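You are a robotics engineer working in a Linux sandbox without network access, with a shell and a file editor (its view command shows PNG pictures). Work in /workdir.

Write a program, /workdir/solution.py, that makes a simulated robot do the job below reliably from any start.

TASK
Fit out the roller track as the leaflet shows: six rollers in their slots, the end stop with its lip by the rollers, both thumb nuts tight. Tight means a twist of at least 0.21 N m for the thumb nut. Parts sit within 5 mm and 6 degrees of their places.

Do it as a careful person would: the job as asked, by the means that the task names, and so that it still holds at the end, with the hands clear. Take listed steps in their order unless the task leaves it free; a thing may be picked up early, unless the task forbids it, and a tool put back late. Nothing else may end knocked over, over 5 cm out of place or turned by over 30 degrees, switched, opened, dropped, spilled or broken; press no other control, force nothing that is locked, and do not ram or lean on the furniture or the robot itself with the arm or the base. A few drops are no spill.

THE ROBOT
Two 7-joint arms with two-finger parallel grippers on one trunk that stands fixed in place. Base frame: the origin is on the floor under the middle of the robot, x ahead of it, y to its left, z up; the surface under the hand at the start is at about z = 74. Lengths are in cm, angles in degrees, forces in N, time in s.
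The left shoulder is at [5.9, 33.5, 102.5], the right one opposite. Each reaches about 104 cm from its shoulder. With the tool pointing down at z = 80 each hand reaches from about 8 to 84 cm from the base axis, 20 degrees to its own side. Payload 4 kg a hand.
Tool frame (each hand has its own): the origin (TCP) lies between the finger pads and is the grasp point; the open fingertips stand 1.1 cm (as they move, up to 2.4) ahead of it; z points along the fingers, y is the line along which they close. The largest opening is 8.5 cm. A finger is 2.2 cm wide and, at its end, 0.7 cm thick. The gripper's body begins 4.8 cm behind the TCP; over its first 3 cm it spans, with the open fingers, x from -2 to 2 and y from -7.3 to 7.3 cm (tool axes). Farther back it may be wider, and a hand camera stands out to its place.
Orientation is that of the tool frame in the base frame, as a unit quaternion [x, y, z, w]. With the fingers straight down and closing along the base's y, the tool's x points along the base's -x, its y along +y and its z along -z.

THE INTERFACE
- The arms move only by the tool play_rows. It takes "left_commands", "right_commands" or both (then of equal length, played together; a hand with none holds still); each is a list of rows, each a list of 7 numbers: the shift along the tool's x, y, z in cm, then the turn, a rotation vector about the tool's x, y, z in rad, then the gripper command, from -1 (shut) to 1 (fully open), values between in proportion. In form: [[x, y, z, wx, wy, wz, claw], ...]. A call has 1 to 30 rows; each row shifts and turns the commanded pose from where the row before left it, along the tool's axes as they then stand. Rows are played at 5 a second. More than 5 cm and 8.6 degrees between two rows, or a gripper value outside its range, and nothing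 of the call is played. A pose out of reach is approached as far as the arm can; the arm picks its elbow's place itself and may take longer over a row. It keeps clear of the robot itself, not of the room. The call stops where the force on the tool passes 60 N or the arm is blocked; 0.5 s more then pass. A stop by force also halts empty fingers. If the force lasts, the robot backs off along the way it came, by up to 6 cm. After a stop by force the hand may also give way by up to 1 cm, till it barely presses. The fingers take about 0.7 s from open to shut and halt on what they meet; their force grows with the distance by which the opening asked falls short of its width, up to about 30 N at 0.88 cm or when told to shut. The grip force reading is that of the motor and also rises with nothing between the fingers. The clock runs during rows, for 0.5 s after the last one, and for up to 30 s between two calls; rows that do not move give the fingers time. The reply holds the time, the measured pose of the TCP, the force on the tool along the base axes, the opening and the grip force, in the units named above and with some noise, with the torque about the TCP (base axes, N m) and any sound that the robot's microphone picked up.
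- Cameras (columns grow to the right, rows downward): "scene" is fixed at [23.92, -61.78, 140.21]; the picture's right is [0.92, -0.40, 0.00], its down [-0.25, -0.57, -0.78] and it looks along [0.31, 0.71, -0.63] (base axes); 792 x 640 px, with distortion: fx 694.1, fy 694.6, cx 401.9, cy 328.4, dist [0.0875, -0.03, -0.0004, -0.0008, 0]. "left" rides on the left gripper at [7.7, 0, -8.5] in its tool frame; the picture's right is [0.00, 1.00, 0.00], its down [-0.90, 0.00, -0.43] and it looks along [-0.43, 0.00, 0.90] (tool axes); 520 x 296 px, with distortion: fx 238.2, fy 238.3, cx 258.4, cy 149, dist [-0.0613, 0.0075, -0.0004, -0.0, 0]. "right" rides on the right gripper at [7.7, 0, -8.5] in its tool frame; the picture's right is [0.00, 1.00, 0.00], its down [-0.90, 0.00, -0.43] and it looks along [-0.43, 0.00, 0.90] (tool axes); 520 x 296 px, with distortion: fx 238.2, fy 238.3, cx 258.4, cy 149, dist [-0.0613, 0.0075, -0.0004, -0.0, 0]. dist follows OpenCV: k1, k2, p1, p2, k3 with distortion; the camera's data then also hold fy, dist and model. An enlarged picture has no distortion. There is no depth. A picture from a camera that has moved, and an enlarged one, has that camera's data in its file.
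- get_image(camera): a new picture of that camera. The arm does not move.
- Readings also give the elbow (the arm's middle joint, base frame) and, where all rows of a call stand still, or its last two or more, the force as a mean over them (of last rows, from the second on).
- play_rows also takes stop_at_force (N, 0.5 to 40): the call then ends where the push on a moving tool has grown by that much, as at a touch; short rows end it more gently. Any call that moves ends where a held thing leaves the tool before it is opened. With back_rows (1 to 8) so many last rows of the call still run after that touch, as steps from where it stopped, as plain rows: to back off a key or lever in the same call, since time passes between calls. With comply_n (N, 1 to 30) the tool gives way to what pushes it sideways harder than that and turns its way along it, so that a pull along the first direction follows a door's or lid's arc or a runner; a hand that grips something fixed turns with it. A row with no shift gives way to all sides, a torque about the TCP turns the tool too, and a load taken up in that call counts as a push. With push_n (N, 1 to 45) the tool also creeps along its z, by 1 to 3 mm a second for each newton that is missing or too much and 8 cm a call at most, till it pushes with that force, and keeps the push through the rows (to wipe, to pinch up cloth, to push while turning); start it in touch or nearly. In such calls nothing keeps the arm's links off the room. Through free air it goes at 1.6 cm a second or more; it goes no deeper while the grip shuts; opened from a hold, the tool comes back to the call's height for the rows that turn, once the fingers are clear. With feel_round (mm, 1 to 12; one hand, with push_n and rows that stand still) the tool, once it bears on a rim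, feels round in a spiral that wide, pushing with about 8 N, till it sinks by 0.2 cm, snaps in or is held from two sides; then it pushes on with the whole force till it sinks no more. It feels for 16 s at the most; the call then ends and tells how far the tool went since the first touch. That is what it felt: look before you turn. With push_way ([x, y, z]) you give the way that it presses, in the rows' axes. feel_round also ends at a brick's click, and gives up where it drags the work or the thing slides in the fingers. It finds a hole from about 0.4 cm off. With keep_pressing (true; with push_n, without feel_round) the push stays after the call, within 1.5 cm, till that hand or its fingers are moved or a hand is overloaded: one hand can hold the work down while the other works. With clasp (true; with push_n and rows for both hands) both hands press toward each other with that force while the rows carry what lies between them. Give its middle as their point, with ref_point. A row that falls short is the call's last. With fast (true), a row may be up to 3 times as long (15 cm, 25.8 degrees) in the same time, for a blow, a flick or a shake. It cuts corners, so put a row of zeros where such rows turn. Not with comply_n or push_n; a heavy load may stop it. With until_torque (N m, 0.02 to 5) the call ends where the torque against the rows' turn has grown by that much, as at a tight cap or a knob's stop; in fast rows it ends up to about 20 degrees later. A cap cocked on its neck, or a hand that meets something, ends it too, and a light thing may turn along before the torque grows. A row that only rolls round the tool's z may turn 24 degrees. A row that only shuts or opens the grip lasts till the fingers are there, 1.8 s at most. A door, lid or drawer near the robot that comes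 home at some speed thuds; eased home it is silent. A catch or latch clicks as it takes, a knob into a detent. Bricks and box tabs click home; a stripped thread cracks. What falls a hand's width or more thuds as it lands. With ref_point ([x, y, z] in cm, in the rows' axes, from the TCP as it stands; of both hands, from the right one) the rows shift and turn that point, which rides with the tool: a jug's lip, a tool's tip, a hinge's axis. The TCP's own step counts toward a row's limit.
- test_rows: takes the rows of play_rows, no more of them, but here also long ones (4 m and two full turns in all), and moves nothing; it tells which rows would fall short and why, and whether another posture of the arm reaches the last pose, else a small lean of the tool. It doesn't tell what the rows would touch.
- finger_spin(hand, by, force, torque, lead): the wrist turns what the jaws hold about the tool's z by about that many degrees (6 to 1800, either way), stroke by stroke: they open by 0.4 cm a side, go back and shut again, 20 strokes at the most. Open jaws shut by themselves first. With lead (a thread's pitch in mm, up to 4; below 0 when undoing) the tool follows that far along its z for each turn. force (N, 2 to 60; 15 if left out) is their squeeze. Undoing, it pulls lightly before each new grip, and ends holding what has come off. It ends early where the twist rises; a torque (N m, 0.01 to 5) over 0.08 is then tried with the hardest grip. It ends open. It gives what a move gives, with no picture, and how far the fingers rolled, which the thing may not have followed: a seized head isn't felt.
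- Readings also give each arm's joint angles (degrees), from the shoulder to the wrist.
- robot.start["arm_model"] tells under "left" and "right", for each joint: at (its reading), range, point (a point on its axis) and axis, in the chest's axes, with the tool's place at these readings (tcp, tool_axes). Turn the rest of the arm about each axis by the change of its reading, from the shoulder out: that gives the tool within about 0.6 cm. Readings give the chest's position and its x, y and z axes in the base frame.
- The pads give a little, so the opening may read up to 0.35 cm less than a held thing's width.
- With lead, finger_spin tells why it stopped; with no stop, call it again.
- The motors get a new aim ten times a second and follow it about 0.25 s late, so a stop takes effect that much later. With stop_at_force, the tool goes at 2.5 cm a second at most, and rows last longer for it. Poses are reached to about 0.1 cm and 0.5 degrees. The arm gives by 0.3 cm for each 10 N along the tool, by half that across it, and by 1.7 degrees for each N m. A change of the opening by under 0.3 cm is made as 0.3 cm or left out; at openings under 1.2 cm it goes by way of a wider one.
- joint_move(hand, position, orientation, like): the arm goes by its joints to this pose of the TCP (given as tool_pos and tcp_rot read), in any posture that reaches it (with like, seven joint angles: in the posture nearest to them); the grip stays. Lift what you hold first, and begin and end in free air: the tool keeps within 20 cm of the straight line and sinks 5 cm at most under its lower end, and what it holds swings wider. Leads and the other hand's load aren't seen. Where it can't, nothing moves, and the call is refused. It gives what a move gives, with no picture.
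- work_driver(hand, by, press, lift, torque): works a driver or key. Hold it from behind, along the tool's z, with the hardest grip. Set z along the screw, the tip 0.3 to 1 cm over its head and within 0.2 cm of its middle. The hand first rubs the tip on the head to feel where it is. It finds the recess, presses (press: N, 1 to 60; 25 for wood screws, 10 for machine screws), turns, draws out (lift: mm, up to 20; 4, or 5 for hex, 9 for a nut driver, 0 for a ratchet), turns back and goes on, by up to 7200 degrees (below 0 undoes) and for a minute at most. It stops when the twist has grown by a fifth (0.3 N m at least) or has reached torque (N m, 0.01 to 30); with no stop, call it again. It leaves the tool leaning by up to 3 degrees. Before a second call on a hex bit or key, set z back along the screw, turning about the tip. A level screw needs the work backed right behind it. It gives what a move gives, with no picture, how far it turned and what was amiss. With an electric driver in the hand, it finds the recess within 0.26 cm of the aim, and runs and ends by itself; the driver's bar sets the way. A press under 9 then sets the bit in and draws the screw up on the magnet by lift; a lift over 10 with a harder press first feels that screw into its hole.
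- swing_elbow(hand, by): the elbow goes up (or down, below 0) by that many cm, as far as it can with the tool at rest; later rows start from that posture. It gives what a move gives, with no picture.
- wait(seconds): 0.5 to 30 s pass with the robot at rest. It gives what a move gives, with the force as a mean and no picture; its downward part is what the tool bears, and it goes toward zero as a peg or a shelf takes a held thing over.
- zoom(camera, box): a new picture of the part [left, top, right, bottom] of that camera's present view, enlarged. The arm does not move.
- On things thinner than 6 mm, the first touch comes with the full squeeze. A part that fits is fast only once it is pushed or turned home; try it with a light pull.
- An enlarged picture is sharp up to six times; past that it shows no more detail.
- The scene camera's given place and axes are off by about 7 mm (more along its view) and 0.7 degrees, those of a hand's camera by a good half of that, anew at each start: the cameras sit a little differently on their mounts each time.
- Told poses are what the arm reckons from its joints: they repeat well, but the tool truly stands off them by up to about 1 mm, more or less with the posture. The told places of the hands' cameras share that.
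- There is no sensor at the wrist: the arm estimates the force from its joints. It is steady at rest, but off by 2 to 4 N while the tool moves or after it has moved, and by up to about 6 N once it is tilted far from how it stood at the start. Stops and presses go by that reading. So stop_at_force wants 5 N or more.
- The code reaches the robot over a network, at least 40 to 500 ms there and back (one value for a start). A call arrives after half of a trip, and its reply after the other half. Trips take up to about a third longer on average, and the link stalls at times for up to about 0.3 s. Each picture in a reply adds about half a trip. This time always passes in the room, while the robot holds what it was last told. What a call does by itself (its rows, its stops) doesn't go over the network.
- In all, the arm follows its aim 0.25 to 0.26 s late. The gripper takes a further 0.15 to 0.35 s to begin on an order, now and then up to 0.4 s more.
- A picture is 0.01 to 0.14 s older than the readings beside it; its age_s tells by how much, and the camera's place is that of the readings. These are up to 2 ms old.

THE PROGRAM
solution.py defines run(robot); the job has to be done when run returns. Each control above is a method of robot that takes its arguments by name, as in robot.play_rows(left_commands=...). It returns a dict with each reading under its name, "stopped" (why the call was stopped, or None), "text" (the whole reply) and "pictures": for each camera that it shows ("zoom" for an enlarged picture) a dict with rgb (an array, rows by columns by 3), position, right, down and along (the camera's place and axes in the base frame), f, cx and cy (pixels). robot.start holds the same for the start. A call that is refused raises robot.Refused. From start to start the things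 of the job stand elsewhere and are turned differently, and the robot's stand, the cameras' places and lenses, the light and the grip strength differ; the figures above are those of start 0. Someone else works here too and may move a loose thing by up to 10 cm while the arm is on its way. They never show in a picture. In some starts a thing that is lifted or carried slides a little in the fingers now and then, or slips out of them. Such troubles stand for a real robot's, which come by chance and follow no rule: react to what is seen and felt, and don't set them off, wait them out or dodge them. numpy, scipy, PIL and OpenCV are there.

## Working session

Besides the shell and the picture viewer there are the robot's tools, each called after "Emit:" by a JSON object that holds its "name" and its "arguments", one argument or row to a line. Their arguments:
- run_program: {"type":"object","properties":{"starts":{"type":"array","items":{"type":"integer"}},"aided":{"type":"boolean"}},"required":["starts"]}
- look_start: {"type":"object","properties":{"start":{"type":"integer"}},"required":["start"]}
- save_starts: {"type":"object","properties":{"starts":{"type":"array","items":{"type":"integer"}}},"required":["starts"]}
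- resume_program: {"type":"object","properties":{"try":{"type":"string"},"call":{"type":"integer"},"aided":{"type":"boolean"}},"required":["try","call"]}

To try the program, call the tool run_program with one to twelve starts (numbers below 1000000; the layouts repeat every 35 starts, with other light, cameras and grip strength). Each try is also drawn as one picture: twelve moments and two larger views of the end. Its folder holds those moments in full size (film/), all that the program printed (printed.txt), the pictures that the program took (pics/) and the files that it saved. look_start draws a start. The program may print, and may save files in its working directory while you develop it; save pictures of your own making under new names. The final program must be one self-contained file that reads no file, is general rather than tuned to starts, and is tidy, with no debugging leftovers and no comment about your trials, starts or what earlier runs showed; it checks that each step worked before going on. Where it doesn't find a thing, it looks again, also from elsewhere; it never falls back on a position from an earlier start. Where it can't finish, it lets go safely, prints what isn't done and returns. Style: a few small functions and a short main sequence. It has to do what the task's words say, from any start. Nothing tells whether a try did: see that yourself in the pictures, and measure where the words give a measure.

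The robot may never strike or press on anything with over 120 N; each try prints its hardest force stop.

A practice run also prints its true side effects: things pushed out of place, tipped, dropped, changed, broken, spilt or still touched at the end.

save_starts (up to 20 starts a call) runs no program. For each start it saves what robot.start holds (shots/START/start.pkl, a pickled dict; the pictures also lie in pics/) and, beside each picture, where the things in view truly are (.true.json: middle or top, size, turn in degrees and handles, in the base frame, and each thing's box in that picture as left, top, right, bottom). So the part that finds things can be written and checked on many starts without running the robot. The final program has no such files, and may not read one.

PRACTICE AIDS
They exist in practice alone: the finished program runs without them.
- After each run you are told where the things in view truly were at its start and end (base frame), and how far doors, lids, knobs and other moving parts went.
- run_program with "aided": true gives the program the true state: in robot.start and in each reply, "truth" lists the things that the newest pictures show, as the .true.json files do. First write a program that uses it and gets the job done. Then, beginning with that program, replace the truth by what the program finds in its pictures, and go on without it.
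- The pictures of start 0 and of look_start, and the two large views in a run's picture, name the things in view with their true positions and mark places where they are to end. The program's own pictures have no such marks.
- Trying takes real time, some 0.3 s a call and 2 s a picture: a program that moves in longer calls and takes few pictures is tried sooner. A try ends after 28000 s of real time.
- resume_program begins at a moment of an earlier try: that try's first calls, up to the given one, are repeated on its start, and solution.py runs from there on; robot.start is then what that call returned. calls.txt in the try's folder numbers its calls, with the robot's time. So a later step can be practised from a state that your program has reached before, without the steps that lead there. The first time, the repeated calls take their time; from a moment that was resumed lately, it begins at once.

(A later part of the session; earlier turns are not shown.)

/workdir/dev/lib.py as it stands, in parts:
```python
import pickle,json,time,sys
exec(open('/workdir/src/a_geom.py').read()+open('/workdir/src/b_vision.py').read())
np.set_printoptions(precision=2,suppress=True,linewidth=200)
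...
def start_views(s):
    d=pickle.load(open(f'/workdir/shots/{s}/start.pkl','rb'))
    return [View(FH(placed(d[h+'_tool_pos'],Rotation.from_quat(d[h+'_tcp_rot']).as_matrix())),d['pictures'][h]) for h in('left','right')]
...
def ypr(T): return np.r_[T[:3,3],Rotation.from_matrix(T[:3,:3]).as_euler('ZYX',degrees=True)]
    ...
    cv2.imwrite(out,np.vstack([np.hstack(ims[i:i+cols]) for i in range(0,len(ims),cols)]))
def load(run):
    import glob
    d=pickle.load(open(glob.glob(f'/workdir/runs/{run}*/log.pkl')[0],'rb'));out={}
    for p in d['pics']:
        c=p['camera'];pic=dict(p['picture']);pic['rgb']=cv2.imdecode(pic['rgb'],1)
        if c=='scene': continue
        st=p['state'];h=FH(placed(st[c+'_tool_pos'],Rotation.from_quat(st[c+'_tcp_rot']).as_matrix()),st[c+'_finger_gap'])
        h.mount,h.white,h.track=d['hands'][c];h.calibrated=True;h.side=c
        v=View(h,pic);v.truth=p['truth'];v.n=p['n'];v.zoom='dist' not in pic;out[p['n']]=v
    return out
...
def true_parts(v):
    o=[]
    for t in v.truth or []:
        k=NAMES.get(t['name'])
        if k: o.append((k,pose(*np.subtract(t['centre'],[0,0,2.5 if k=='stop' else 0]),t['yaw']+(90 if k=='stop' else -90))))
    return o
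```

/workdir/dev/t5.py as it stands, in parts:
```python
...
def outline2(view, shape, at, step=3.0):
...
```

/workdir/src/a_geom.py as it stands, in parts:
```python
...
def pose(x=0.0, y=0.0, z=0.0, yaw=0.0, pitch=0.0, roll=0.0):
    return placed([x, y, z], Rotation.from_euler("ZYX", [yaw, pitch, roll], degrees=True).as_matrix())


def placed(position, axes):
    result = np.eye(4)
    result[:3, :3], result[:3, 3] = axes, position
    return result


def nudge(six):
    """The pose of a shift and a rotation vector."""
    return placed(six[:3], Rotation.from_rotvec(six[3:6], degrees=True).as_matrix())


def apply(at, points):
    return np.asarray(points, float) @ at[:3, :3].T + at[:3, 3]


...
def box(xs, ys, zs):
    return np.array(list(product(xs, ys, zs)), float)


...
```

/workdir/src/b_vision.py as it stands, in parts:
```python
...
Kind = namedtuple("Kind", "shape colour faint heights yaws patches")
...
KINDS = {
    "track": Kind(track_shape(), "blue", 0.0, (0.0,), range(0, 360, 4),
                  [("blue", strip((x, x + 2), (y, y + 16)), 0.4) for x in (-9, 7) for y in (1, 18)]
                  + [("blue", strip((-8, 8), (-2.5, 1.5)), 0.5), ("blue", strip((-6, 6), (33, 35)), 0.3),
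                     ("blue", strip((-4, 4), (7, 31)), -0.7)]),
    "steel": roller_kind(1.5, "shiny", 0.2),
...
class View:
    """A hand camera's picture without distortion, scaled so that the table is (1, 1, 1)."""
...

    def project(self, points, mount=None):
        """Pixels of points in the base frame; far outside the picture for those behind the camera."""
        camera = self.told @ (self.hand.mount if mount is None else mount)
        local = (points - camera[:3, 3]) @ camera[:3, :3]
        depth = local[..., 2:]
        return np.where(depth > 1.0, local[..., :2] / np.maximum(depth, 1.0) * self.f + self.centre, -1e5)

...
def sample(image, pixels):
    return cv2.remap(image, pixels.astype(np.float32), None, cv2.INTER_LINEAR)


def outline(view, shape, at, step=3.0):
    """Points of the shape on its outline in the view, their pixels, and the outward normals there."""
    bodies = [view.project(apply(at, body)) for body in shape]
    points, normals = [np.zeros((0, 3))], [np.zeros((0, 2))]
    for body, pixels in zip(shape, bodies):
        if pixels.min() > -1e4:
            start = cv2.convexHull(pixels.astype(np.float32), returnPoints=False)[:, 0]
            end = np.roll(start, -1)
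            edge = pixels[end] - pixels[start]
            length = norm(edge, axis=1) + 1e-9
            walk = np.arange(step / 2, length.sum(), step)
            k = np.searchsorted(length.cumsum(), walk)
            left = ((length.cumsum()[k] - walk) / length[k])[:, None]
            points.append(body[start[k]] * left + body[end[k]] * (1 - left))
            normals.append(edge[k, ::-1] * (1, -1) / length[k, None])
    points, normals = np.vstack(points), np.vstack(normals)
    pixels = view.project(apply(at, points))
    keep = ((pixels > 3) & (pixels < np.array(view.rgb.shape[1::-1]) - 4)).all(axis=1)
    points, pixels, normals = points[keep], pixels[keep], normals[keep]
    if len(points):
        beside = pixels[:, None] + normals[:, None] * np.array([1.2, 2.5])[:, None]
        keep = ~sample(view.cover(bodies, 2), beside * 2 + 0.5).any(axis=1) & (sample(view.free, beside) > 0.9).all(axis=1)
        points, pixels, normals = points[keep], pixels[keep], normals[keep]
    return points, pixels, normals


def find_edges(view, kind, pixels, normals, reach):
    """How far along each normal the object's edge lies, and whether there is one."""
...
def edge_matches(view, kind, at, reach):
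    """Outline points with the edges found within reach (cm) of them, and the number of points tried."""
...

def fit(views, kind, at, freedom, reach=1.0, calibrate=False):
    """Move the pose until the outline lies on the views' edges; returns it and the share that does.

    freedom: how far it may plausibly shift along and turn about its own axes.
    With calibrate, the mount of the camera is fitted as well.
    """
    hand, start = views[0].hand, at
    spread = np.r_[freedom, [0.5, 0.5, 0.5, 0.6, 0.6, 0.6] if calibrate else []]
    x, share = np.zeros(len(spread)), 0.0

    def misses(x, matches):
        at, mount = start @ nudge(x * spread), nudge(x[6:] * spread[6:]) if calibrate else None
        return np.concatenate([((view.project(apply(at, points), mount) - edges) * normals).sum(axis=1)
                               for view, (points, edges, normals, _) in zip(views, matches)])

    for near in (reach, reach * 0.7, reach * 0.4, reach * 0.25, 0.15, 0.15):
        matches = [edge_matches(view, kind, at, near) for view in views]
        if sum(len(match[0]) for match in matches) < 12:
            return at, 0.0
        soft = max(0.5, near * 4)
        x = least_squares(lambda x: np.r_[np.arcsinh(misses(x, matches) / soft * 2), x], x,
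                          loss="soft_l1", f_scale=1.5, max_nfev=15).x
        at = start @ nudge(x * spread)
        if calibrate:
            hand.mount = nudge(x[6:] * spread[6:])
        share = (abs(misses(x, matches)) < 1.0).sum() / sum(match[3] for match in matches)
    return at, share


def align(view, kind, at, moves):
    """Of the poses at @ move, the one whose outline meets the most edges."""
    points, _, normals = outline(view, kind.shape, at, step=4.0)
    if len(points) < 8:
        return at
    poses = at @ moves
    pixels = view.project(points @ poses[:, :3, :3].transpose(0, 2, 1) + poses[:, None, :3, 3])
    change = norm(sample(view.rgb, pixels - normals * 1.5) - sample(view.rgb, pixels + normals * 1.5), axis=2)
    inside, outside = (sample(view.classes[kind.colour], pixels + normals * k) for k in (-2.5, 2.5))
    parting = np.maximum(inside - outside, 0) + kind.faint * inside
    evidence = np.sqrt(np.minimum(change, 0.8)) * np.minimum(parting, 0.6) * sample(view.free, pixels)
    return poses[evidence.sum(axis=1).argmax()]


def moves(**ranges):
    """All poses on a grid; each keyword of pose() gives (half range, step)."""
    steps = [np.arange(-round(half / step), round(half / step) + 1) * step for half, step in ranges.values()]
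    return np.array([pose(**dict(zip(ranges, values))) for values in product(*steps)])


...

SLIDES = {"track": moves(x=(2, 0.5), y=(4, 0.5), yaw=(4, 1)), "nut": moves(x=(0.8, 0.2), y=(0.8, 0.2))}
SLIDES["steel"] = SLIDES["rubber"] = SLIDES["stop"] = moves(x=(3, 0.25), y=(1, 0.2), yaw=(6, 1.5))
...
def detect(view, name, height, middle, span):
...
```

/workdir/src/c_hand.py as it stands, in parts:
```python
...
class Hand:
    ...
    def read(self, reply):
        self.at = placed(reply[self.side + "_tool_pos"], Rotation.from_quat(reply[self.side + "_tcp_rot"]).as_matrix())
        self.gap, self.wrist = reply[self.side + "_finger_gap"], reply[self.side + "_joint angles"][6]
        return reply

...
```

View /workdir/dev/a.png

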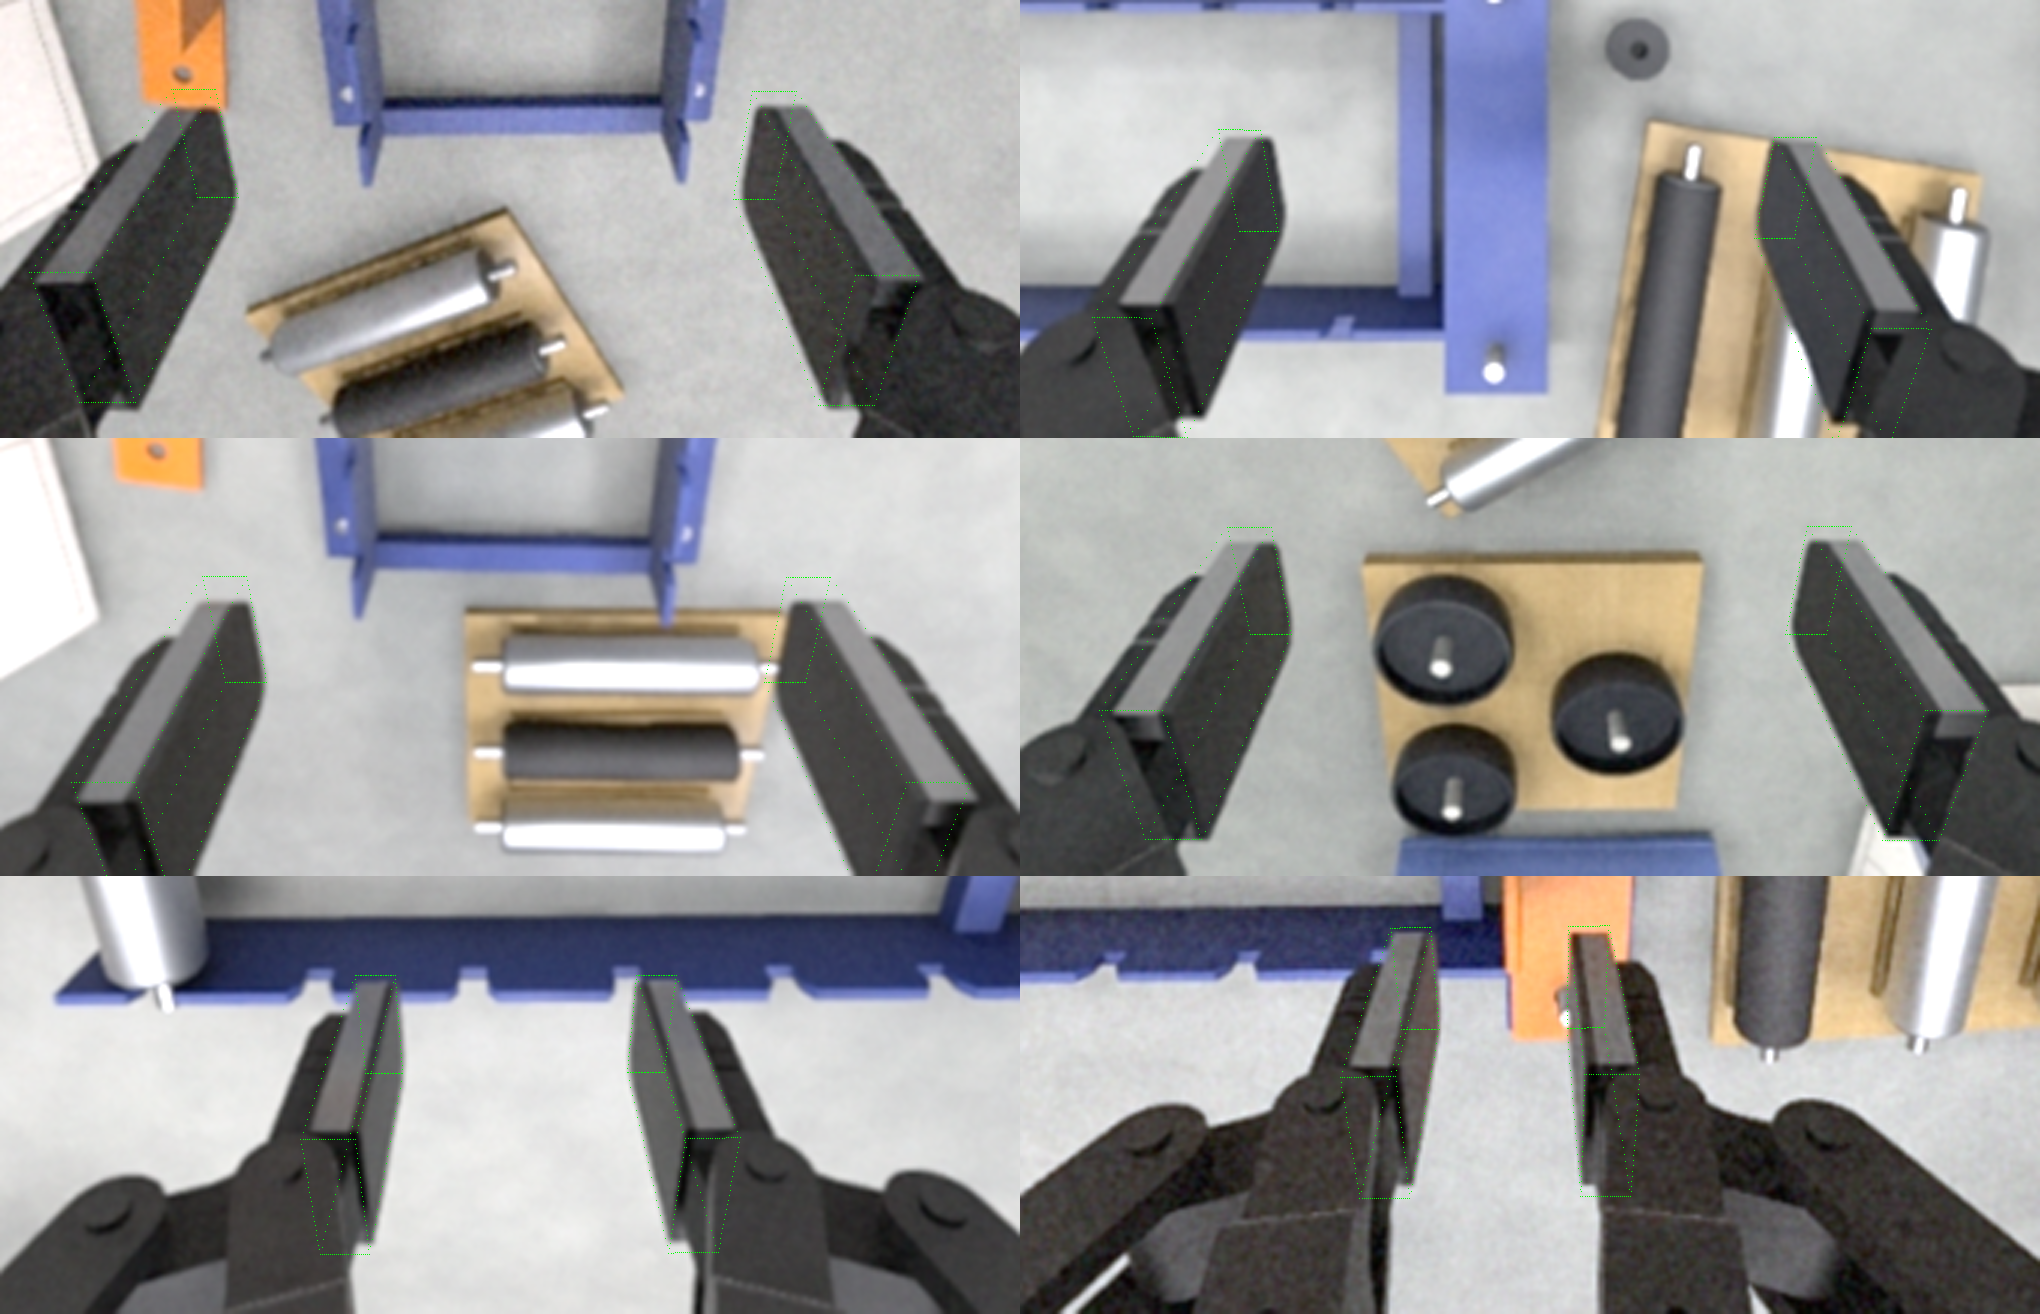

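```bash
cd /workdir/dev; cat > t8.py <<'E'
from lib import *
import glob
exec(open('t5.py').read().split('def outline2')[1].split('GAMMA')[0].join(['def outline2','']))
cams=[]
for r in sorted(glob.glob('/workdir/runs/007*')):
    V=load(r.split('/')[-1])
    if len(V)>5:
        for s in ('left','right'): cams.append([v for v in V.values() if v.hand.side==s])
n0=len(cams)
for s in range(35): cams+=[[v] for v in start_views(s)]
def pads(d,g=8.52):
    return [box((-d[1],d[1]),(s*(g/2+d[2]),s*(g/2+d[2]+d[3])),(d[0]-3.6,d[0])) for s in (1,-1)]
K=KINDS['nut'];d=np.array([1.1,1.1,0,.7]);M=np.zeros((len(cams),6));SP=np.array([.25]*3+[.25]*3)
for c in cams:
    for v in c: v.free[:]=1;v.hand.mount=np.eye(4)
def match(c,m,reach):
    obs=[]
    for v in c:
        v.hand.mount=nudge(m);o=outline2(v,pads(d),v.tool,2)
        P=np.vstack(pads(d));L=P[o[0]]*o[2]+P[o[1]]*(1-o[2])
        ok=(L[:,2]>d[0]-.6)|((L[:,0]<-1)&(abs(L[:,1])<4.4)&(L[:,2]>d[0]-3.3))
        e,f=find_edges(v,K,o[4],o[3],reach);f&=ok
        obs.append((v,o[0][f],o[1][f],o[2][f],o[3][f],(o[4]+o[3]*e[:,None])[f],ok.sum()))
    return obs
def res(obs,m,d):
    P=np.vstack(pads(d));return np.concatenate([((v.project(apply(v.tool,P[A]*W+P[B]*(1-W)),nudge(m))-E)*N).sum(1) for v,A,B,W,N,E,_ in obs])/len(obs)**.5
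for reach in (20,12,6,3,2,2,2):
    O=[match(c,m,reach) for c,m in zip(cams,M)]
    for i,o in enumerate(O): M[i]=least_squares(lambda m:np.r_[np.arcsinh(res(o,m,d)*2/max(1,reach/3)),m/SP],M[i],loss='soft_l1').x
    if reach<6:
        # Gauss-Newton on dims with the mounts eliminated
        H=np.zeros((4,4));g=np.zeros(4)
        for o,m in zip(O,M):
            f=lambda x:np.r_[res(o,x[:6],x[6:])*2*w,x[:6]/SP];w=1;x=np.r_[m,d];w=1/np.sqrt(1+(f(x)[:-6]*len(o)**.5)**2)
            J=np.array([(f(x+np.eye(10)[k]*1e-4)-f(x))/1e-4 for k in range(10)]).T;A=J.T@J;b=J.T@f(x)
            H+=A[6:,6:]-A[6:,:6]@np.linalg.solve(A[:6,:6],A[:6,6:]);g+=b[6:]-A[6:,:6]@np.linalg.solve(A[:6,:6],b[:6])
        d=d-np.linalg.solve(H,g)
        print(reach,d.round(3),np.sqrt(np.diag(inv(H))).round(3),np.median([np.median(abs(res(o,m,d)))*len(o)**.5 for o,m in zip(O,M)]))
np.set_printoptions(precision=3)
print('mean',M.mean(0),'std',M.std(0))
for c,m,o in list(zip(cams,M,O))[:n0]: print(m.round(2),round((abs(res(o,m,d))*len(o)**.5<1).sum()/sum(a[-1] for a in o),2))
E
time python3 t8.py
```

```text
3 [ 0.95  1.01 -0.04  0.76] [0.04 0.01 0.01 0.01] 0.2294024869676565
2 [ 0.91  0.98 -0.05  0.79] [0.04 0.   0.01 0.  ] 0.22570239896251285
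2 [ 0.94  0.96 -0.05  0.8 ] [0.04 0.   0.01 0.  ] 0.19340286372787902
2 [ 0.94  0.95 -0.05  0.81] [0.04 0.   0.01 0.  ] 0.18598534114385556
mean [0.027 0.034 0.011 0.002 0.009 0.033] std [0.226 0.234 0.456 0.038 0.052 0.273]
[-0.21 -0.53  0.31  0.06 -0.01  0.06] 0.65
[-0.05  0.   -0.09 -0.01  0.01  0.09] 0.79
[ 0.02  0.13  0.72 -0.02  0.01 -0.05] 0.79
[ 0.21  0.34 -0.03 -0.02  0.05 -0.02] 0.75
[-0.11 -0.29 -0.45  0.07  0.01  0.25] 0.81
[ 0.11  0.08  0.82 -0.03  0.03 -0.16] 0.79
[ 0.12  0.01 -0.05 -0.03  0.15  0.28] 0.8
[ 0.34  0.26 -0.34 -0.06  0.02 -0.37] 0.75
[ 0.26  0.18 -0.71 -0.04  0.02  0.28] 0.79
[ 0.06 -0.13  0.51  0.01  0.02  0.03] 0.6
[ 0.29  0.32  0.22 -0.01  0.05  0.08] 0.89
[ 0.08 -0.36 -0.67  0.03 -0.05 -0.52] 0.73
[-0.35 -0.17 -0.6   0.02 -0.06 -0.27] 0.88
[-0.25  0.35  0.08 -0.03 -0.04  0.21] 0.72
[-0.27  0.16 -0.68 -0.02 -0.05 -0.04] 0.88
[-0.18 -0.3   0.04  0.06 -0.01  0.51] 0.69
[ 0.08 -0.21  0.11  0.1  -0.04 -0.39] 0.78
[ 0.14 -0.01  0.12 -0.01  0.06  0.12] 0.61
[-0.01  0.2   0.45  0.    0.01  0.02] 0.8
[ 0.18 -0.27  0.38  0.04  0.08  0.22] 0.72
[ 0.12  0.07  0.1   0.01  0.01 -0.16] 0.7
[-0.08  0.22 -0.02 -0.05 -0.02 -0.05] 0.69
real	0m13.463s
user	0m12.729s
sys	0m1.402s
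```

```bash
cd /workdir
python3 - <<'E'
s=open('src/b_vision.py').read()
a=s.index('def fit(');b=s.index('def align(')
s=s[:a]+'''def fit(views, kind, at, freedom, reach=0.5):
    """Move the pose until the outline lies on the views' edges; returns it and the share that does.

    freedom: how far it may plausibly shift along and turn about its own axes.
    """
    start, x, share = at, np.zeros(6), 0.0

    def misses(x, matches):
        at = start @ nudge(x * freedom)
        return np.concatenate([((view.project(apply(at, points)) - edges) * normals).sum(axis=1)
                               for view, (points, edges, normals, _) in zip(views, matches)])

    for near in (reach, reach * 0.7, reach * 0.4, 0.15, 0.1):
        matches = [edge_matches(view, kind, at, near) for view in views]
        if sum(len(match[0]) for match in matches) < 12:
            return at, 0.0
        soft = max(0.5, near * 4)
        x = least_squares(lambda x: np.r_[np.arcsinh(misses(x, matches) / soft * 2), x], x,
                          loss="soft_l1", f_scale=1.5, max_nfev=15).x
        at = start @ nudge(x * freedom)
        share = (abs(misses(x, matches)) < 1.0).sum() / sum(match[3] for match in matches)
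    return at, share


'''+s[b:]
s=s.replace('''    def project(self, points, mount=None):''','''    def project(self, points):''').replace("camera = self.told @ (self.hand.mount if mount is None else mount)","camera = self.told @ self.hand.mount")
s=s.replace('''SLIDES = {''','''PADS = Kind([box((-0.95, 0.95), ys, zs) @ np.diag([1, side, 1]) for side in (1, -1)
             for ys, zs in (((4.21, 5.02), (0.4, 0.94)), ((4.21, 4.22), (-2.3, 0.94)))], "dark", 0.0, (), (), [])


def calibrate(view):
    """The camera's true place on its mount, from where it shows the open pads; and how well they fit."""
    view.free[:] = 1
    seen = align(view, PADS, view.told, view.tool)
    return seen


SLIDES = {''')
open('src/b_vision.py','w').write(s)
E
cat > dev/t9.py <<'E'
from lib import *
import glob
np.set_printoptions(precision=2)
def cal(v):
    h=v.hand;h.mount=np.eye(4);free=v.free.copy();v.free[:]=1
    rel=inv(v.told)@v.tool
    G=inv(rel)@moves(x=(.7,.1),y=(.7,.1),z=(1.2,.4))@rel
    seen,sh=fit([v],PADS,align(v,PADS,v.tool,G),[.5,.5,.5,.2,.2,.3],.2);v.free=free
    return inv(v.told)@v.tool@inv(seen)@v.told,sh
for r in sorted(glob.glob('/workdir/runs/007*'))+['006']:
    V=load(r.split('/')[-1])
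    if len(V)<5: continue
    for s in ('left','right'):
        vs=[v for v in V.values() if v.hand.side==s and v.hand.gap>8.4];C=[cal(v) for v in vs];Y=np.array([ypr(m) for m,_ in C])
        m=C[int(np.argmax([c[1] for c in C]))][0]
        for v in vs: v.hand.mount=m
        T=vs[0].hand.track;T0=pose(round(T[0,3]/5)*5,round((T[1,3]+8.8)/5)*5-8.8,74)
        a,sh=fit(vs[1:],KINDS['track'],T0,[.3,.3,.3,.1,.1,.5],.5)
        b,sh2=fit(vs[-1:],KINDS['track'],T0,[.3,.3,.3,.3,.3,.5],.5)
        e=lambda a:np.r_[apply(a,[0,15,2])-apply(T0,[0,15,2]),ypr(a)[3:]]
        print(r[-7:],s[0],'sh',np.array([c[1] for c in C]),'sd',Y.std(0)[:4],'|',e(a)[:4],round(sh,2),'|',e(b),round(sh2,2))
E
cd dev; time python3 t9.py
```

```text
start36 l sh [0.6  0.54 0.56 0.59 0.33 0.4 ] sd [0.04 0.02 0.13 0.13] | [-0.07 -0.14  0.08  0.07] 0.78 | [-0.07 -0.11  0.06  0.11  0.33 -0.16] 0.84
start36 r sh [0.6  0.59 0.65 0.61 0.56 0.38] sd [0.02 0.03 0.02 0.11] | [-0.08  0.02 -0.05  0.12] 0.75 | [-0.07 -0.04 -0.04  0.1   0.4  -0.01] 0.77
start37 l sh [0.62 0.64 0.59 0.55 0.47 0.49] sd [0.03 0.02 0.01 0.06] | [ 0.1   0.14  0.14 -0.02] 0.55 | [0.08 0.12 0.05 0.09 0.21 0.11] 0.86
start37 r sh [0.52 0.45 0.64 0.56 0.57 0.52] sd [0.01 0.02 0.01 0.1 ] | [-0.03 -0.02  0.2  -0.03] 0.76 | [-0.06  0.02  0.06 -0.05  0.44 -0.07] 0.82
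start40 l sh [0.61 0.61 0.61 0.49 0.53 0.45] sd [0.02 0.01 0.01 0.08] | [-0.05 -0.01  0.01 -0.07] 0.83 | [-0.02 -0.    0.06 -0.12  0.06  0.1 ] 0.85
start40 r sh [0.58 0.45 0.62 0.57 0.59 0.48] sd [0.02 0.02 0.01 0.05] | [-0.06 -0.    0.02 -0.02] 0.7 | [-0.06  0.1  -0.02 -0.03  0.3   0.24] 0.83
start42 l sh [0.61 0.55 0.6  0.61 0.56 0.45] sd [0.02 0.01 0.01 0.08] | [-0.01 -0.04  0.14  0.1 ] 0.8 | [-0.02 -0.04  0.09  0.13  0.24 -0.26] 0.87
start42 r sh [0.54 0.62 0.58 0.53 0.56 0.55] sd [0.03 0.01 0.01 0.09] | [-0.02 -0.06  0.24  0.11] 0.49 | [-0.08  0.03  0.06  0.04  0.78 -0.3 ] 0.83
start45 l sh [0.61 0.57 0.62 0.64 0.49 0.51] sd [0.02 0.01 0.01 0.07] | [-0.07  0.03  0.13 -0.12] 0.58 | [-0.09  0.01  0.07 -0.09  0.54 -0.13] 0.87
start45 r sh [0.52 0.43 0.56 0.53 0.54 0.48] sd [0.02 0.01 0.01 0.05] | [-0.06  0.09 -0.08  0.  ] 0.74 | [-0.02  0.08 -0.05 -0.04  0.26  0.08] 0.83
start46 l sh [0.6  0.59 0.63 0.62 0.58 0.49] sd [0.02 0.02 0.01 0.1 ] | [-0.03  0.01  0.13  0.12] 0.8 | [-0.05  0.    0.07  0.18  0.44 -0.23] 0.86
start46 r sh [0.64 0.58 0.59 0.51 0.58 0.54] sd [0.02 0.01 0.01 0.09] | [-0.02 -0.04  0.12  0.11] 0.69 | [-0.07 -0.02 -0.04  0.09  0.38 -0.2 ] 0.86
start47 l sh [0.63 0.63 0.63 0.58 0.55 0.48] sd [0.02 0.01 0.01 0.05] | [-0.09  0.01  0.11 -0.14] 0.67 | [-0.11 -0.02  0.04 -0.05  0.37 -0.11] 0.85
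start47 r sh [0.54 0.54 0.57 0.57 0.59 0.55] sd [0.02 0.02 0.01 0.08] | [-0.02 -0.01  0.04  0.05] 0.84 | [-0.03 -0.03 -0.06  0.06  0.42 -0.24] 0.84
start48 l sh [0.57 0.64 0.63 0.64 0.63 0.58] sd [0.02 0.01 0.   0.05] | [0.18 0.06 0.08 0.29] 0.79 | [ 0.16  0.01  0.01  0.29  0.04 -0.27] 0.89
start48 r sh [0.62 0.56 0.58 0.51 0.56 0.46] sd [0.03 0.01 0.01 0.06] | [ 0.02  0.07 -0.1   0.22] 0.82 | [ 0.02  0.06 -0.12  0.2  -0.11 -0.06] 0.8
start54 l sh [0.51 0.59 0.59 0.63 0.56 0.41] sd [0.03 0.02 0.01 0.05] | [ 0.02 -0.01 -0.04  0.02] 0.71 | [ 0.04 -0.    0.02 -0.02 -0.04  0.13] 0.78
start54 r sh [0.54 0.51 0.58 0.52 0.55 0.49] sd [0.04 0.02 0.01 0.12] | [-0.01  0.17  0.01  0.05] 0.78 | [ 0.01  0.15 -0.01  0.06  0.32 -0.02] 0.85
start66 l sh [0.59 0.59 0.6  0.62 0.51 0.43] sd [0.   0.01 0.01 0.07] | [-0.07  0.06  0.06 -0.05] 0.58 | [-0.09 -0.01 -0.02 -0.    0.47 -0.06] 0.85
start66 r sh [0.6  0.59 0.57 0.51 0.6  0.49] sd [0.02 0.02 0.01 0.07] | [-0.03  0.06  0.04  0.03] 0.74 | [-0.03  0.06  0.01  0.03  0.41 -0.03] 0.85
start69 l sh [0.62 0.57 0.57 0.6  0.49 0.41] sd [0.04 0.02 0.01 0.06] | [-0.06 -0.2  -0.   -0.16] 0.74 | [-0.06 -0.15 -0.   -0.11  0.16 -0.54] 0.76
start69 r sh [0.6  0.6  0.57 0.59 0.54 0.38] sd [0.02 0.02 0.01 0.07] | [ 0.05  0.03  0.1  -0.1 ] 0.8 | [ 0.04  0.07  0.08 -0.05  0.23 -0.18] 0.79
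006 l sh [0.61 0.52 0.59 0.56 0.54] sd [0.04 0.   0.01 0.05] | [ 0.01 -0.05  0.1   0.09] 0.82 | [ 0.   -0.04  0.05  0.11  0.24 -0.23] 0.84
006 r sh [0.6  0.59 0.49 0.5  0.5 ] sd [0.02 0.02 0.01 0.05] | [ 0.02 -0.07 -0.04 -0.02] 0.69 | [ 0.04 -0.05 -0.04 -0.05  0.04 -0.13] 0.69
real	0m28.203s
user	0m38.287s
sys	0m0.622s
```

```bash
cd /workdir; python3 - <<'E'
s=open('src/b_vision.py').read()
a=s.index('def calibrate(');b=s.index('SLIDES = {')
s=s[:a]+'''def camera_mount(view):
    """The camera's place against its told one, from where it shows the open pads; and how well they fit."""
    view.free[:] = 1
    camera = inv(view.tool) @ view.told
    shifts = camera @ moves(x=(0.8, 0.1), y=(0.8, 0.1), z=(1.6, 0.4)) @ inv(camera)
    pads, share = fit([view], PADS, align(view, PADS, view.tool, shifts), [0.5, 0.5, 0.5, 0.1, 0.1, 0.3], 0.2)
    return inv(view.told) @ view.tool @ inv(pads) @ view.told @ view.hand.mount, share


'''+s[b:]
s=s.replace('''def outline(view, shape, at, step=3.0):
    """Points of the shape on its outline in the view, their pixels, and the outward normals there."""
    bodies = [view.project(apply(at, body)) for body in shape]
''','''def outline(view, shape, at, step=3.0):
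    """Points of the shape on its outline in the view, their pixels, and the outward normals there."""
    bodies = [view.project(apply(at, body)) for body in shape]
    step = np.clip(np.ptp(np.vstack(bodies), axis=0).max() / 16, 1.0, step)
''')
open('src/b_vision.py','w').write(s)
s=open('dev/lib.py').read()
s=s.replace("""        v=View(h,pic);v.truth""","""        if c not in cal and h.gap>8.4 and recal:
            h.mount=np.eye(4);cal[c]=camera_mount(View(h,pic))[0]
        if recal: h.mount=cal[c]
        v=View(h,pic);v.truth""").replace("def load(run):","def load(run,recal=True):\n    cal={}")
open('dev/lib.py','w').write(s)
E
cat > dev/t10.py <<'E'
from lib import *
from multiprocessing import Pool
import glob
cv2.setNumThreads(1)
def job(r):
    V=load(r.split('/')[-1]);out=[]
    if len(V)<5: return r,[],[],None
    T={}
    for v in V.values():
        for k,a in true_parts(v): T[k,tuple(a[:3,3])]=(k,a)
    tr=V[1].hand.track;t0=time.time()
    for n,v in V.items():
        if n<3: continue
        for name in ('steel','rubber','stop','nut'):
            for a,sh in detect(v,name,KINDS[name].heights[0],apply(tr,[3,16,0])[:2],(26,52)): out.append((name,n,a,sh))
    print(r,time.time()-t0)
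    return r,out,list(T.values()),tr
if __name__=='__main__':
    pickle.dump(Pool(2).map(job,sorted(glob.glob('/workdir/runs/007*'))),open('t10.pkl','wb'))
E
cat > dev/t11.py <<'E'
from lib import *
for r,out,T,tr in pickle.load(open('t10.pkl','rb')):
    if not out: continue
    print(r[-7:],end=' ');used=set()
    for k,a in sorted(T,key=lambda t:t[0]):
        m=[i for i,o in enumerate(out) if o[0]==k and norm((o[2]-a)[:2,3])<1.5];used|=set(m)
        print(k[:3],''.join(str(min(9,int(out[i][3]*10))) for i in m) or '-',end=' ')
    print('\n    FP',' '.join(f"{o[0][:3]}{o[3]:.2f}@{apply(inv(tr),o[2][:3,3]).round(0)[:2].astype(int)}" for i,o in enumerate(out) if i not in used and o[3]>.6))
E
cd dev; time OMP_NUM_THREADS=1 python3 t10.py | tail -2; python3 t11.py
```

```text
/workdir/runs/007_start46 46.562989234924316
/workdir/runs/007_start54 43.98447942733765
start36 nut 89779 nut 987999 rub 9885 rub 988899 ste 8652 ste 88 ste 89 ste 989898 sto 7887 
    FP ste0.70@[-6 56] ste0.67@[-3 55] ste0.86@[23  4] rub0.75@[0 3] rub0.77@[0 3] ste0.86@[27 -1] ste0.72@[22  6] rub0.73@[-1  0] ste0.74@[23  7] ste0.83@[-10  41]
start37 nut 899999 nut 99899 rub 997 rub 998999 ste 787 ste 988 ste 88 ste 989889 sto 8978 
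    FP ste0.71@[-2 57] ste0.79@[24  2] ste0.75@[ 1 41] ste0.74@[-6 41] ste0.72@[11  6] rub0.74@[-1  1] sto0.61@[15 32] ste0.78@[ 10 -23] ste0.75@[22  3] ste0.68@[ 14 -22] rub0.80@[-1  0] ste0.84@[-1 36] ste0.69@[11 22] ste0.68@[11 26]
start40 nut 9999987 nut 9869999 rub 79 rub 9988 ste 968 ste 99 ste 874 ste 99593 sto 89767 
    FP ste0.79@[26 -6] rub0.87@[-12  47] ste0.83@[22  2] rub0.75@[0 3] ste0.85@[-6 40] rub0.79@[-1  3] ste0.85@[ 28 -10] rub0.78@[1 0] ste0.72@[11 14] ste0.72@[11 20] ste0.72@[11 10]
start42 nut 8879 nut 8689 rub 899 rub 09889 ste 9874 ste 999 ste 8 ste 999 sto 8878 
    FP ste0.89@[24 -4] rub0.75@[0 3] rub0.68@[-1 66] rub0.60@[3 1] ste0.77@[30 -3] ste0.75@[27 -5] ste0.86@[26 -3] ste0.85@[-13 -26] ste0.68@[ -9 -25] rub0.76@[-1  0] ste0.69@[27 -1] ste0.62@[24 29] ste0.89@[-11 -18] ste0.73@[ 0 36]
start45 nut 7889 nut 996996 rub 986 rub 99999 ste 868 ste 88 ste 98 ste 98589 sto 896895 
    FP ste0.76@[ 0 43] rub0.85@[-1  1] ste0.77@[19  6] rub0.74@[-1  0] ste0.64@[-6 37]
start46 nut 8789 nut 679696 rub 799 rub 999899 ste 985 ste 8 ste 88 ste 869 sto 899889 
    FP ste0.65@[23  3] rub0.78@[0 0] rub0.84@[-1  1] ste0.62@[29  0] ste1.00@[-10 -23] ste0.75@[25  0] rub0.72@[0 0] ste0.64@[26  5]
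start47 nut 987999 nut 98899 rub 99 rub 89889 ste 878 ste 89 ste 8 ste 99979 sto 8999 
    FP ste0.65@[26 34] ste0.90@[-10  46] ste0.86@[26 14] rub0.92@[-12  49] ste0.74@[22 13] ste0.65@[26 12] rub0.79@[0 0] ste0.63@[-5 43] rub0.72@[-1  1] ste0.81@[24 14] ste0.88@[  2 -21] ste0.72@[26 12] ste0.60@[27 13] rub0.78@[0 0] ste0.94@[ 0 36] ste0.62@[27 19] ste0.68@[11 23] rub0.79@[ -7 -10]
start48 nut 88779 nut 99999997 rub 697 rub 98999 ste 875 ste 489 ste 39 ste 989 sto 89897 
    FP sto0.60@[16 22] rub0.79@[0 0] rub0.85@[0 3] ste0.70@[28 -2] ste0.80@[25 -4] ste0.83@[25 -3] ste0.80@[21 -1] rub0.77@[0 0] ste0.62@[22 -2] rub0.79@[-2  0]
start54 nut 69999 nut 98799 rub 886 rub 98899 ste 8875 ste 739 ste 89 ste 98 sto 9975995 
    FP ste0.69@[29 36] ste0.94@[11 44] sto0.68@[ 2 18] ste0.77@[23  3] rub0.78@[0 0] rub0.71@[-1  1] ste0.80@[24  3] ste0.60@[29  4] ste0.78@[-12 -22] ste0.77@[25  2] ste0.66@[ -6 -21] rub0.77@[0 0] ste0.73@[24  8] ste0.68@[23  3] ste0.96@[-11 -16] ste0.93@[ -7 -15] ste0.74@[ 0 36] ste0.66@[11 20]
start66 nut 999698 nut 77966 rub 986 rub 998985 ste 888 ste 8 ste 67 ste 98596 sto 8998 
    FP ste0.71@[-9 49] sto0.66@[17 29] ste0.74@[22  7] rub0.77@[0 0] ste1.00@[-10  48] ste0.80@[-5 47] ste0.72@[11  9] rub0.76@[-1  1] ste0.85@[ -7 -23] ste0.80@[22  7] ste0.78@[-11 -23] rub0.77@[0 0] ste0.77@[ 3 36] ste0.67@[27  9] ste0.72@[11 23] ste0.68@[11 26] rub0.84@[-2  0]
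start69 nut 87899 nut 6689 rub 988 rub 998999 ste 988 ste 89 ste 38 ste 975 sto 8997896 
    FP ste0.82@[19 12] ste0.66@[22 16] ste0.75@[19 11] rub0.62@[-2 66] ste0.67@[11  8] rub0.84@[-1  2] ste0.69@[ -6 -24] rub0.79@[0 0] ste0.82@[19 13] ste0.69@[11 22] ste0.69@[11 25]
real	4m41.444s
user	8m21.154s
sys	0m2.009s
```

```bash
cd /workdir/dev; cat > t12.py <<'E'
from lib import *
from multiprocessing import Pool
cv2.setNumThreads(1)
def feats(v,k,a):
    a=placed(a[:3,3],pose(yaw=ypr(a)[3])[:3,:3])
    L=lambda xs,ys:sample(v.classes['light'],v.project(apply(a,box(xs,ys,[0]))).reshape(len(xs),len(ys),2))
    F=lambda xs:sample(v.free,v.project(apply(a,box(xs,[-1.2,1.2],[0])))[None]).mean()
    ax=[]
    for s in (1,-1):
        xs=s*np.array([7.3,7.5,7.7]);p=L(xs,np.linspace(-.9,.9,13)).mean(0)
        ax.append(p[4:9].max()-max(p[:4].min(),p[9:].min()) if F(xs)>.9 else np.nan)
    xs=np.linspace(-5,5,11);p=np.median(L(xs,np.linspace(-1.4,1.4,15)),axis=0)
    return F(np.linspace(-7,7,15)),*ax,p.max(),p.min()
def job(d):
    r,out,T,tr=d;R=[]
    if not out: return R
    V=load(r.split('/')[-1])
    for k,n,a,sh in out:
        if k in('steel','rubber') and sh>.55:
            tp=any(k==kk and norm((a-b)[:2,3])<1.5 for kk,b in T);rows=[]
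            for m,v in V.items():
                if m>2 and feats(v,k,a)[0]>.6:
                    b,s=fit([v],KINDS[k],a,np.array([.3,.3,.1,.01,.1,1]),.4);rows.append((m==n,s,*feats(v,k,b)))
            R.append((r[-2:],k,tp,a,sh,feats(V[n],k,a),np.array(rows,float).reshape(-1,7),apply(inv(tr),a[:3,3])))
    return R
if __name__=='__main__':
    R=sum(Pool(2).map(job,pickle.load(open('t10.pkl','rb'))),[]);pickle.dump(R,open('t12.pkl','wb'))
    for k in('steel','rubber'):
        for tp in (True,False):
            X=[r for r in R if r[1]==k and r[2]==tp];F=np.array([r[5] for r in X]);print(k,tp,len(X))
            pc=lambda x:np.nanpercentile(x,[0,5,25,50,75,95,100])
            print('  vis',pc(F[:,0]),'axle max',pc(np.fmax(F[:,1],F[:,2])),'\n  axle min',pc(np.fmin(F[:,1],F[:,2])),'top',pc(F[:,3]),'\n  range',pc(F[:,3]-F[:,4]))
            print('  multi share',pc([r[6][:,1].mean() for r in X if len(r[6])]),'n',pc([len(r[6]) for r in X]))
            print('  multi axle',pc([np.nanmedian(r[6][:,3:5]) for r in X if len(r[6])]))
E
time OMP_NUM_THREADS=1 python3 t12.py 2>&1 | grep -v -i -E "warn|return|median"
```

```text
steel True 115
  vis [0.44 0.56 0.97 1.   1.   1.   1.  ] axle max [-0.    0.2   0.54  0.76  0.89  1.24  1.57] 
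  axle min [-0.12 -0.07  0.02  0.4   0.59  0.88  1.14] top [1.07 1.37 1.76 1.99 2.18 2.43 2.56] 
  range [0.61 0.9  1.2  1.45 1.61 1.81 1.97]
  multi share [0.53 0.69 0.76 0.82 0.87 0.91 0.94] n [2. 2. 3. 3. 4. 6. 6.]
  multi axle [-0.06  0.02  0.32  0.53  0.63  0.89  1.18]
steel False 117
  vis [0.   0.37 0.51 0.89 1.   1.   1.  ] axle max [-0.34 -0.21 -0.01  0.    0.02  0.07  0.85] 
  axle min [-0.34 -0.22 -0.04 -0.01  0.    0.05  0.13] top [0.   0.98 1.1  1.48 1.73 2.22 2.48] 
  range [0.   0.13 0.54 0.97 1.28 1.69 2.07]
  multi share [0.1  0.24 0.36 0.47 0.58 0.69 0.79] n [1. 2. 3. 4. 5. 6. 7.]
  multi axle [-0.17 -0.02 -0.01  0.    0.01  0.03  0.07]
rubber True 88
  vis [0.58 0.67 0.83 1.   1.   1.   1.  ] axle max [-0.12  0.01  0.47  0.67  0.93  1.24  1.63] 
  axle min [-0.17 -0.12  0.02  0.38  0.66  0.97  1.23] top [0.33 0.36 0.4  0.44 0.46 0.51 0.56] 
  range [0.15 0.19 0.24 0.29 0.34 0.38 0.44]
  multi share [0.41 0.67 0.82 0.89 0.92 0.93 0.95] n [3. 3. 3. 5. 6. 6. 6.]
  multi axle [-0.03  0.03  0.2   0.54  0.65  0.95  1.03]
rubber False 37
  vis [0.7  0.73 0.97 1.   1.   1.   1.  ] axle max [-0.02 -0.01 -0.    0.    0.01  0.07  0.26] 
  axle min [-0.02 -0.01 -0.01 -0.    0.01  0.07  0.26] top [0.23 0.31 0.4  0.44 0.5  0.76 0.9 ] 
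  range [0.03 0.03 0.06 0.14 0.27 0.43 0.57]
  multi share [0.2  0.21 0.33 0.42 0.48 0.55 0.7 ] n [3. 3. 7. 7. 7. 7. 7.]
  multi axle [-0.02 -0.01 -0.01 -0.   -0.    0.01  0.17]
real	0m36.872s
user	1m0.195s
sys	0m0.690s
```

```bash
cd /workdir
sed -n 1,45p src/b_vision.py | head -5; grep -n "^def \|^class \|^[A-Z]" src/b_vision.py
```

```text
# ---------------------------------------------------------------- seeing

# colour: the class of the outline's inside; faint: weight of an edge that parts no classes;
# patches: (class, outline of the patch, share that must show it, or must not if below 0)
6:Kind = namedtuple("Kind", "shape colour faint heights yaws patches")
9:def strip(xs, ys):
13:def disc(radius, x=0.0, y=0.0):
17:def roller_kind(radius, colour, share):
25:KINDS = {
40:def ramp(value, low, high):
44:class View:
93:def sample(image, pixels):
97:def outline(view, shape, at, step=3.0):
124:def find_edges(view, kind, pixels, normals, reach):
139:def edge_matches(view, kind, at, reach):
149:def fit(views, kind, at, freedom, reach=0.5):
173:def align(view, kind, at, moves):
187:def moves(**ranges):
193:def from_above(view, height, xs, ys):
203:def search(view, kind, height, middle, span, cell=0.3):
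231:PADS = Kind([box((-0.95, 0.95), ys, zs) @ np.diag([1, side, 1]) for side in (1, -1)
235:def camera_mount(view):
244:SLIDES = {"track": moves(x=(2, 0.5), y=(4, 0.5), yaw=(4, 1)), "nut": moves(x=(0.8, 0.2), y=(0.8, 0.2))}
245:SLIDES["steel"] = SLIDES["rubber"] = SLIDES["stop"] = moves(x=(3, 0.25), y=(1, 0.2), yaw=(6, 1.5))
246:FREEDOM = {"track": [1, 1, 0.1, 0.01, 0.01, 2], "stop": [1, 1, 0.1, 0.1, 0.1, 3], "nut": [0.5, 0.5, 0.02, 0.01, 0.01, 0.01]}
247:FREEDOM["steel"] = FREEDOM["rubber"] = [1, 1, 0.3, 0.01, 0.5, 3]
250:def detect(view, name, height, middle, span):
```

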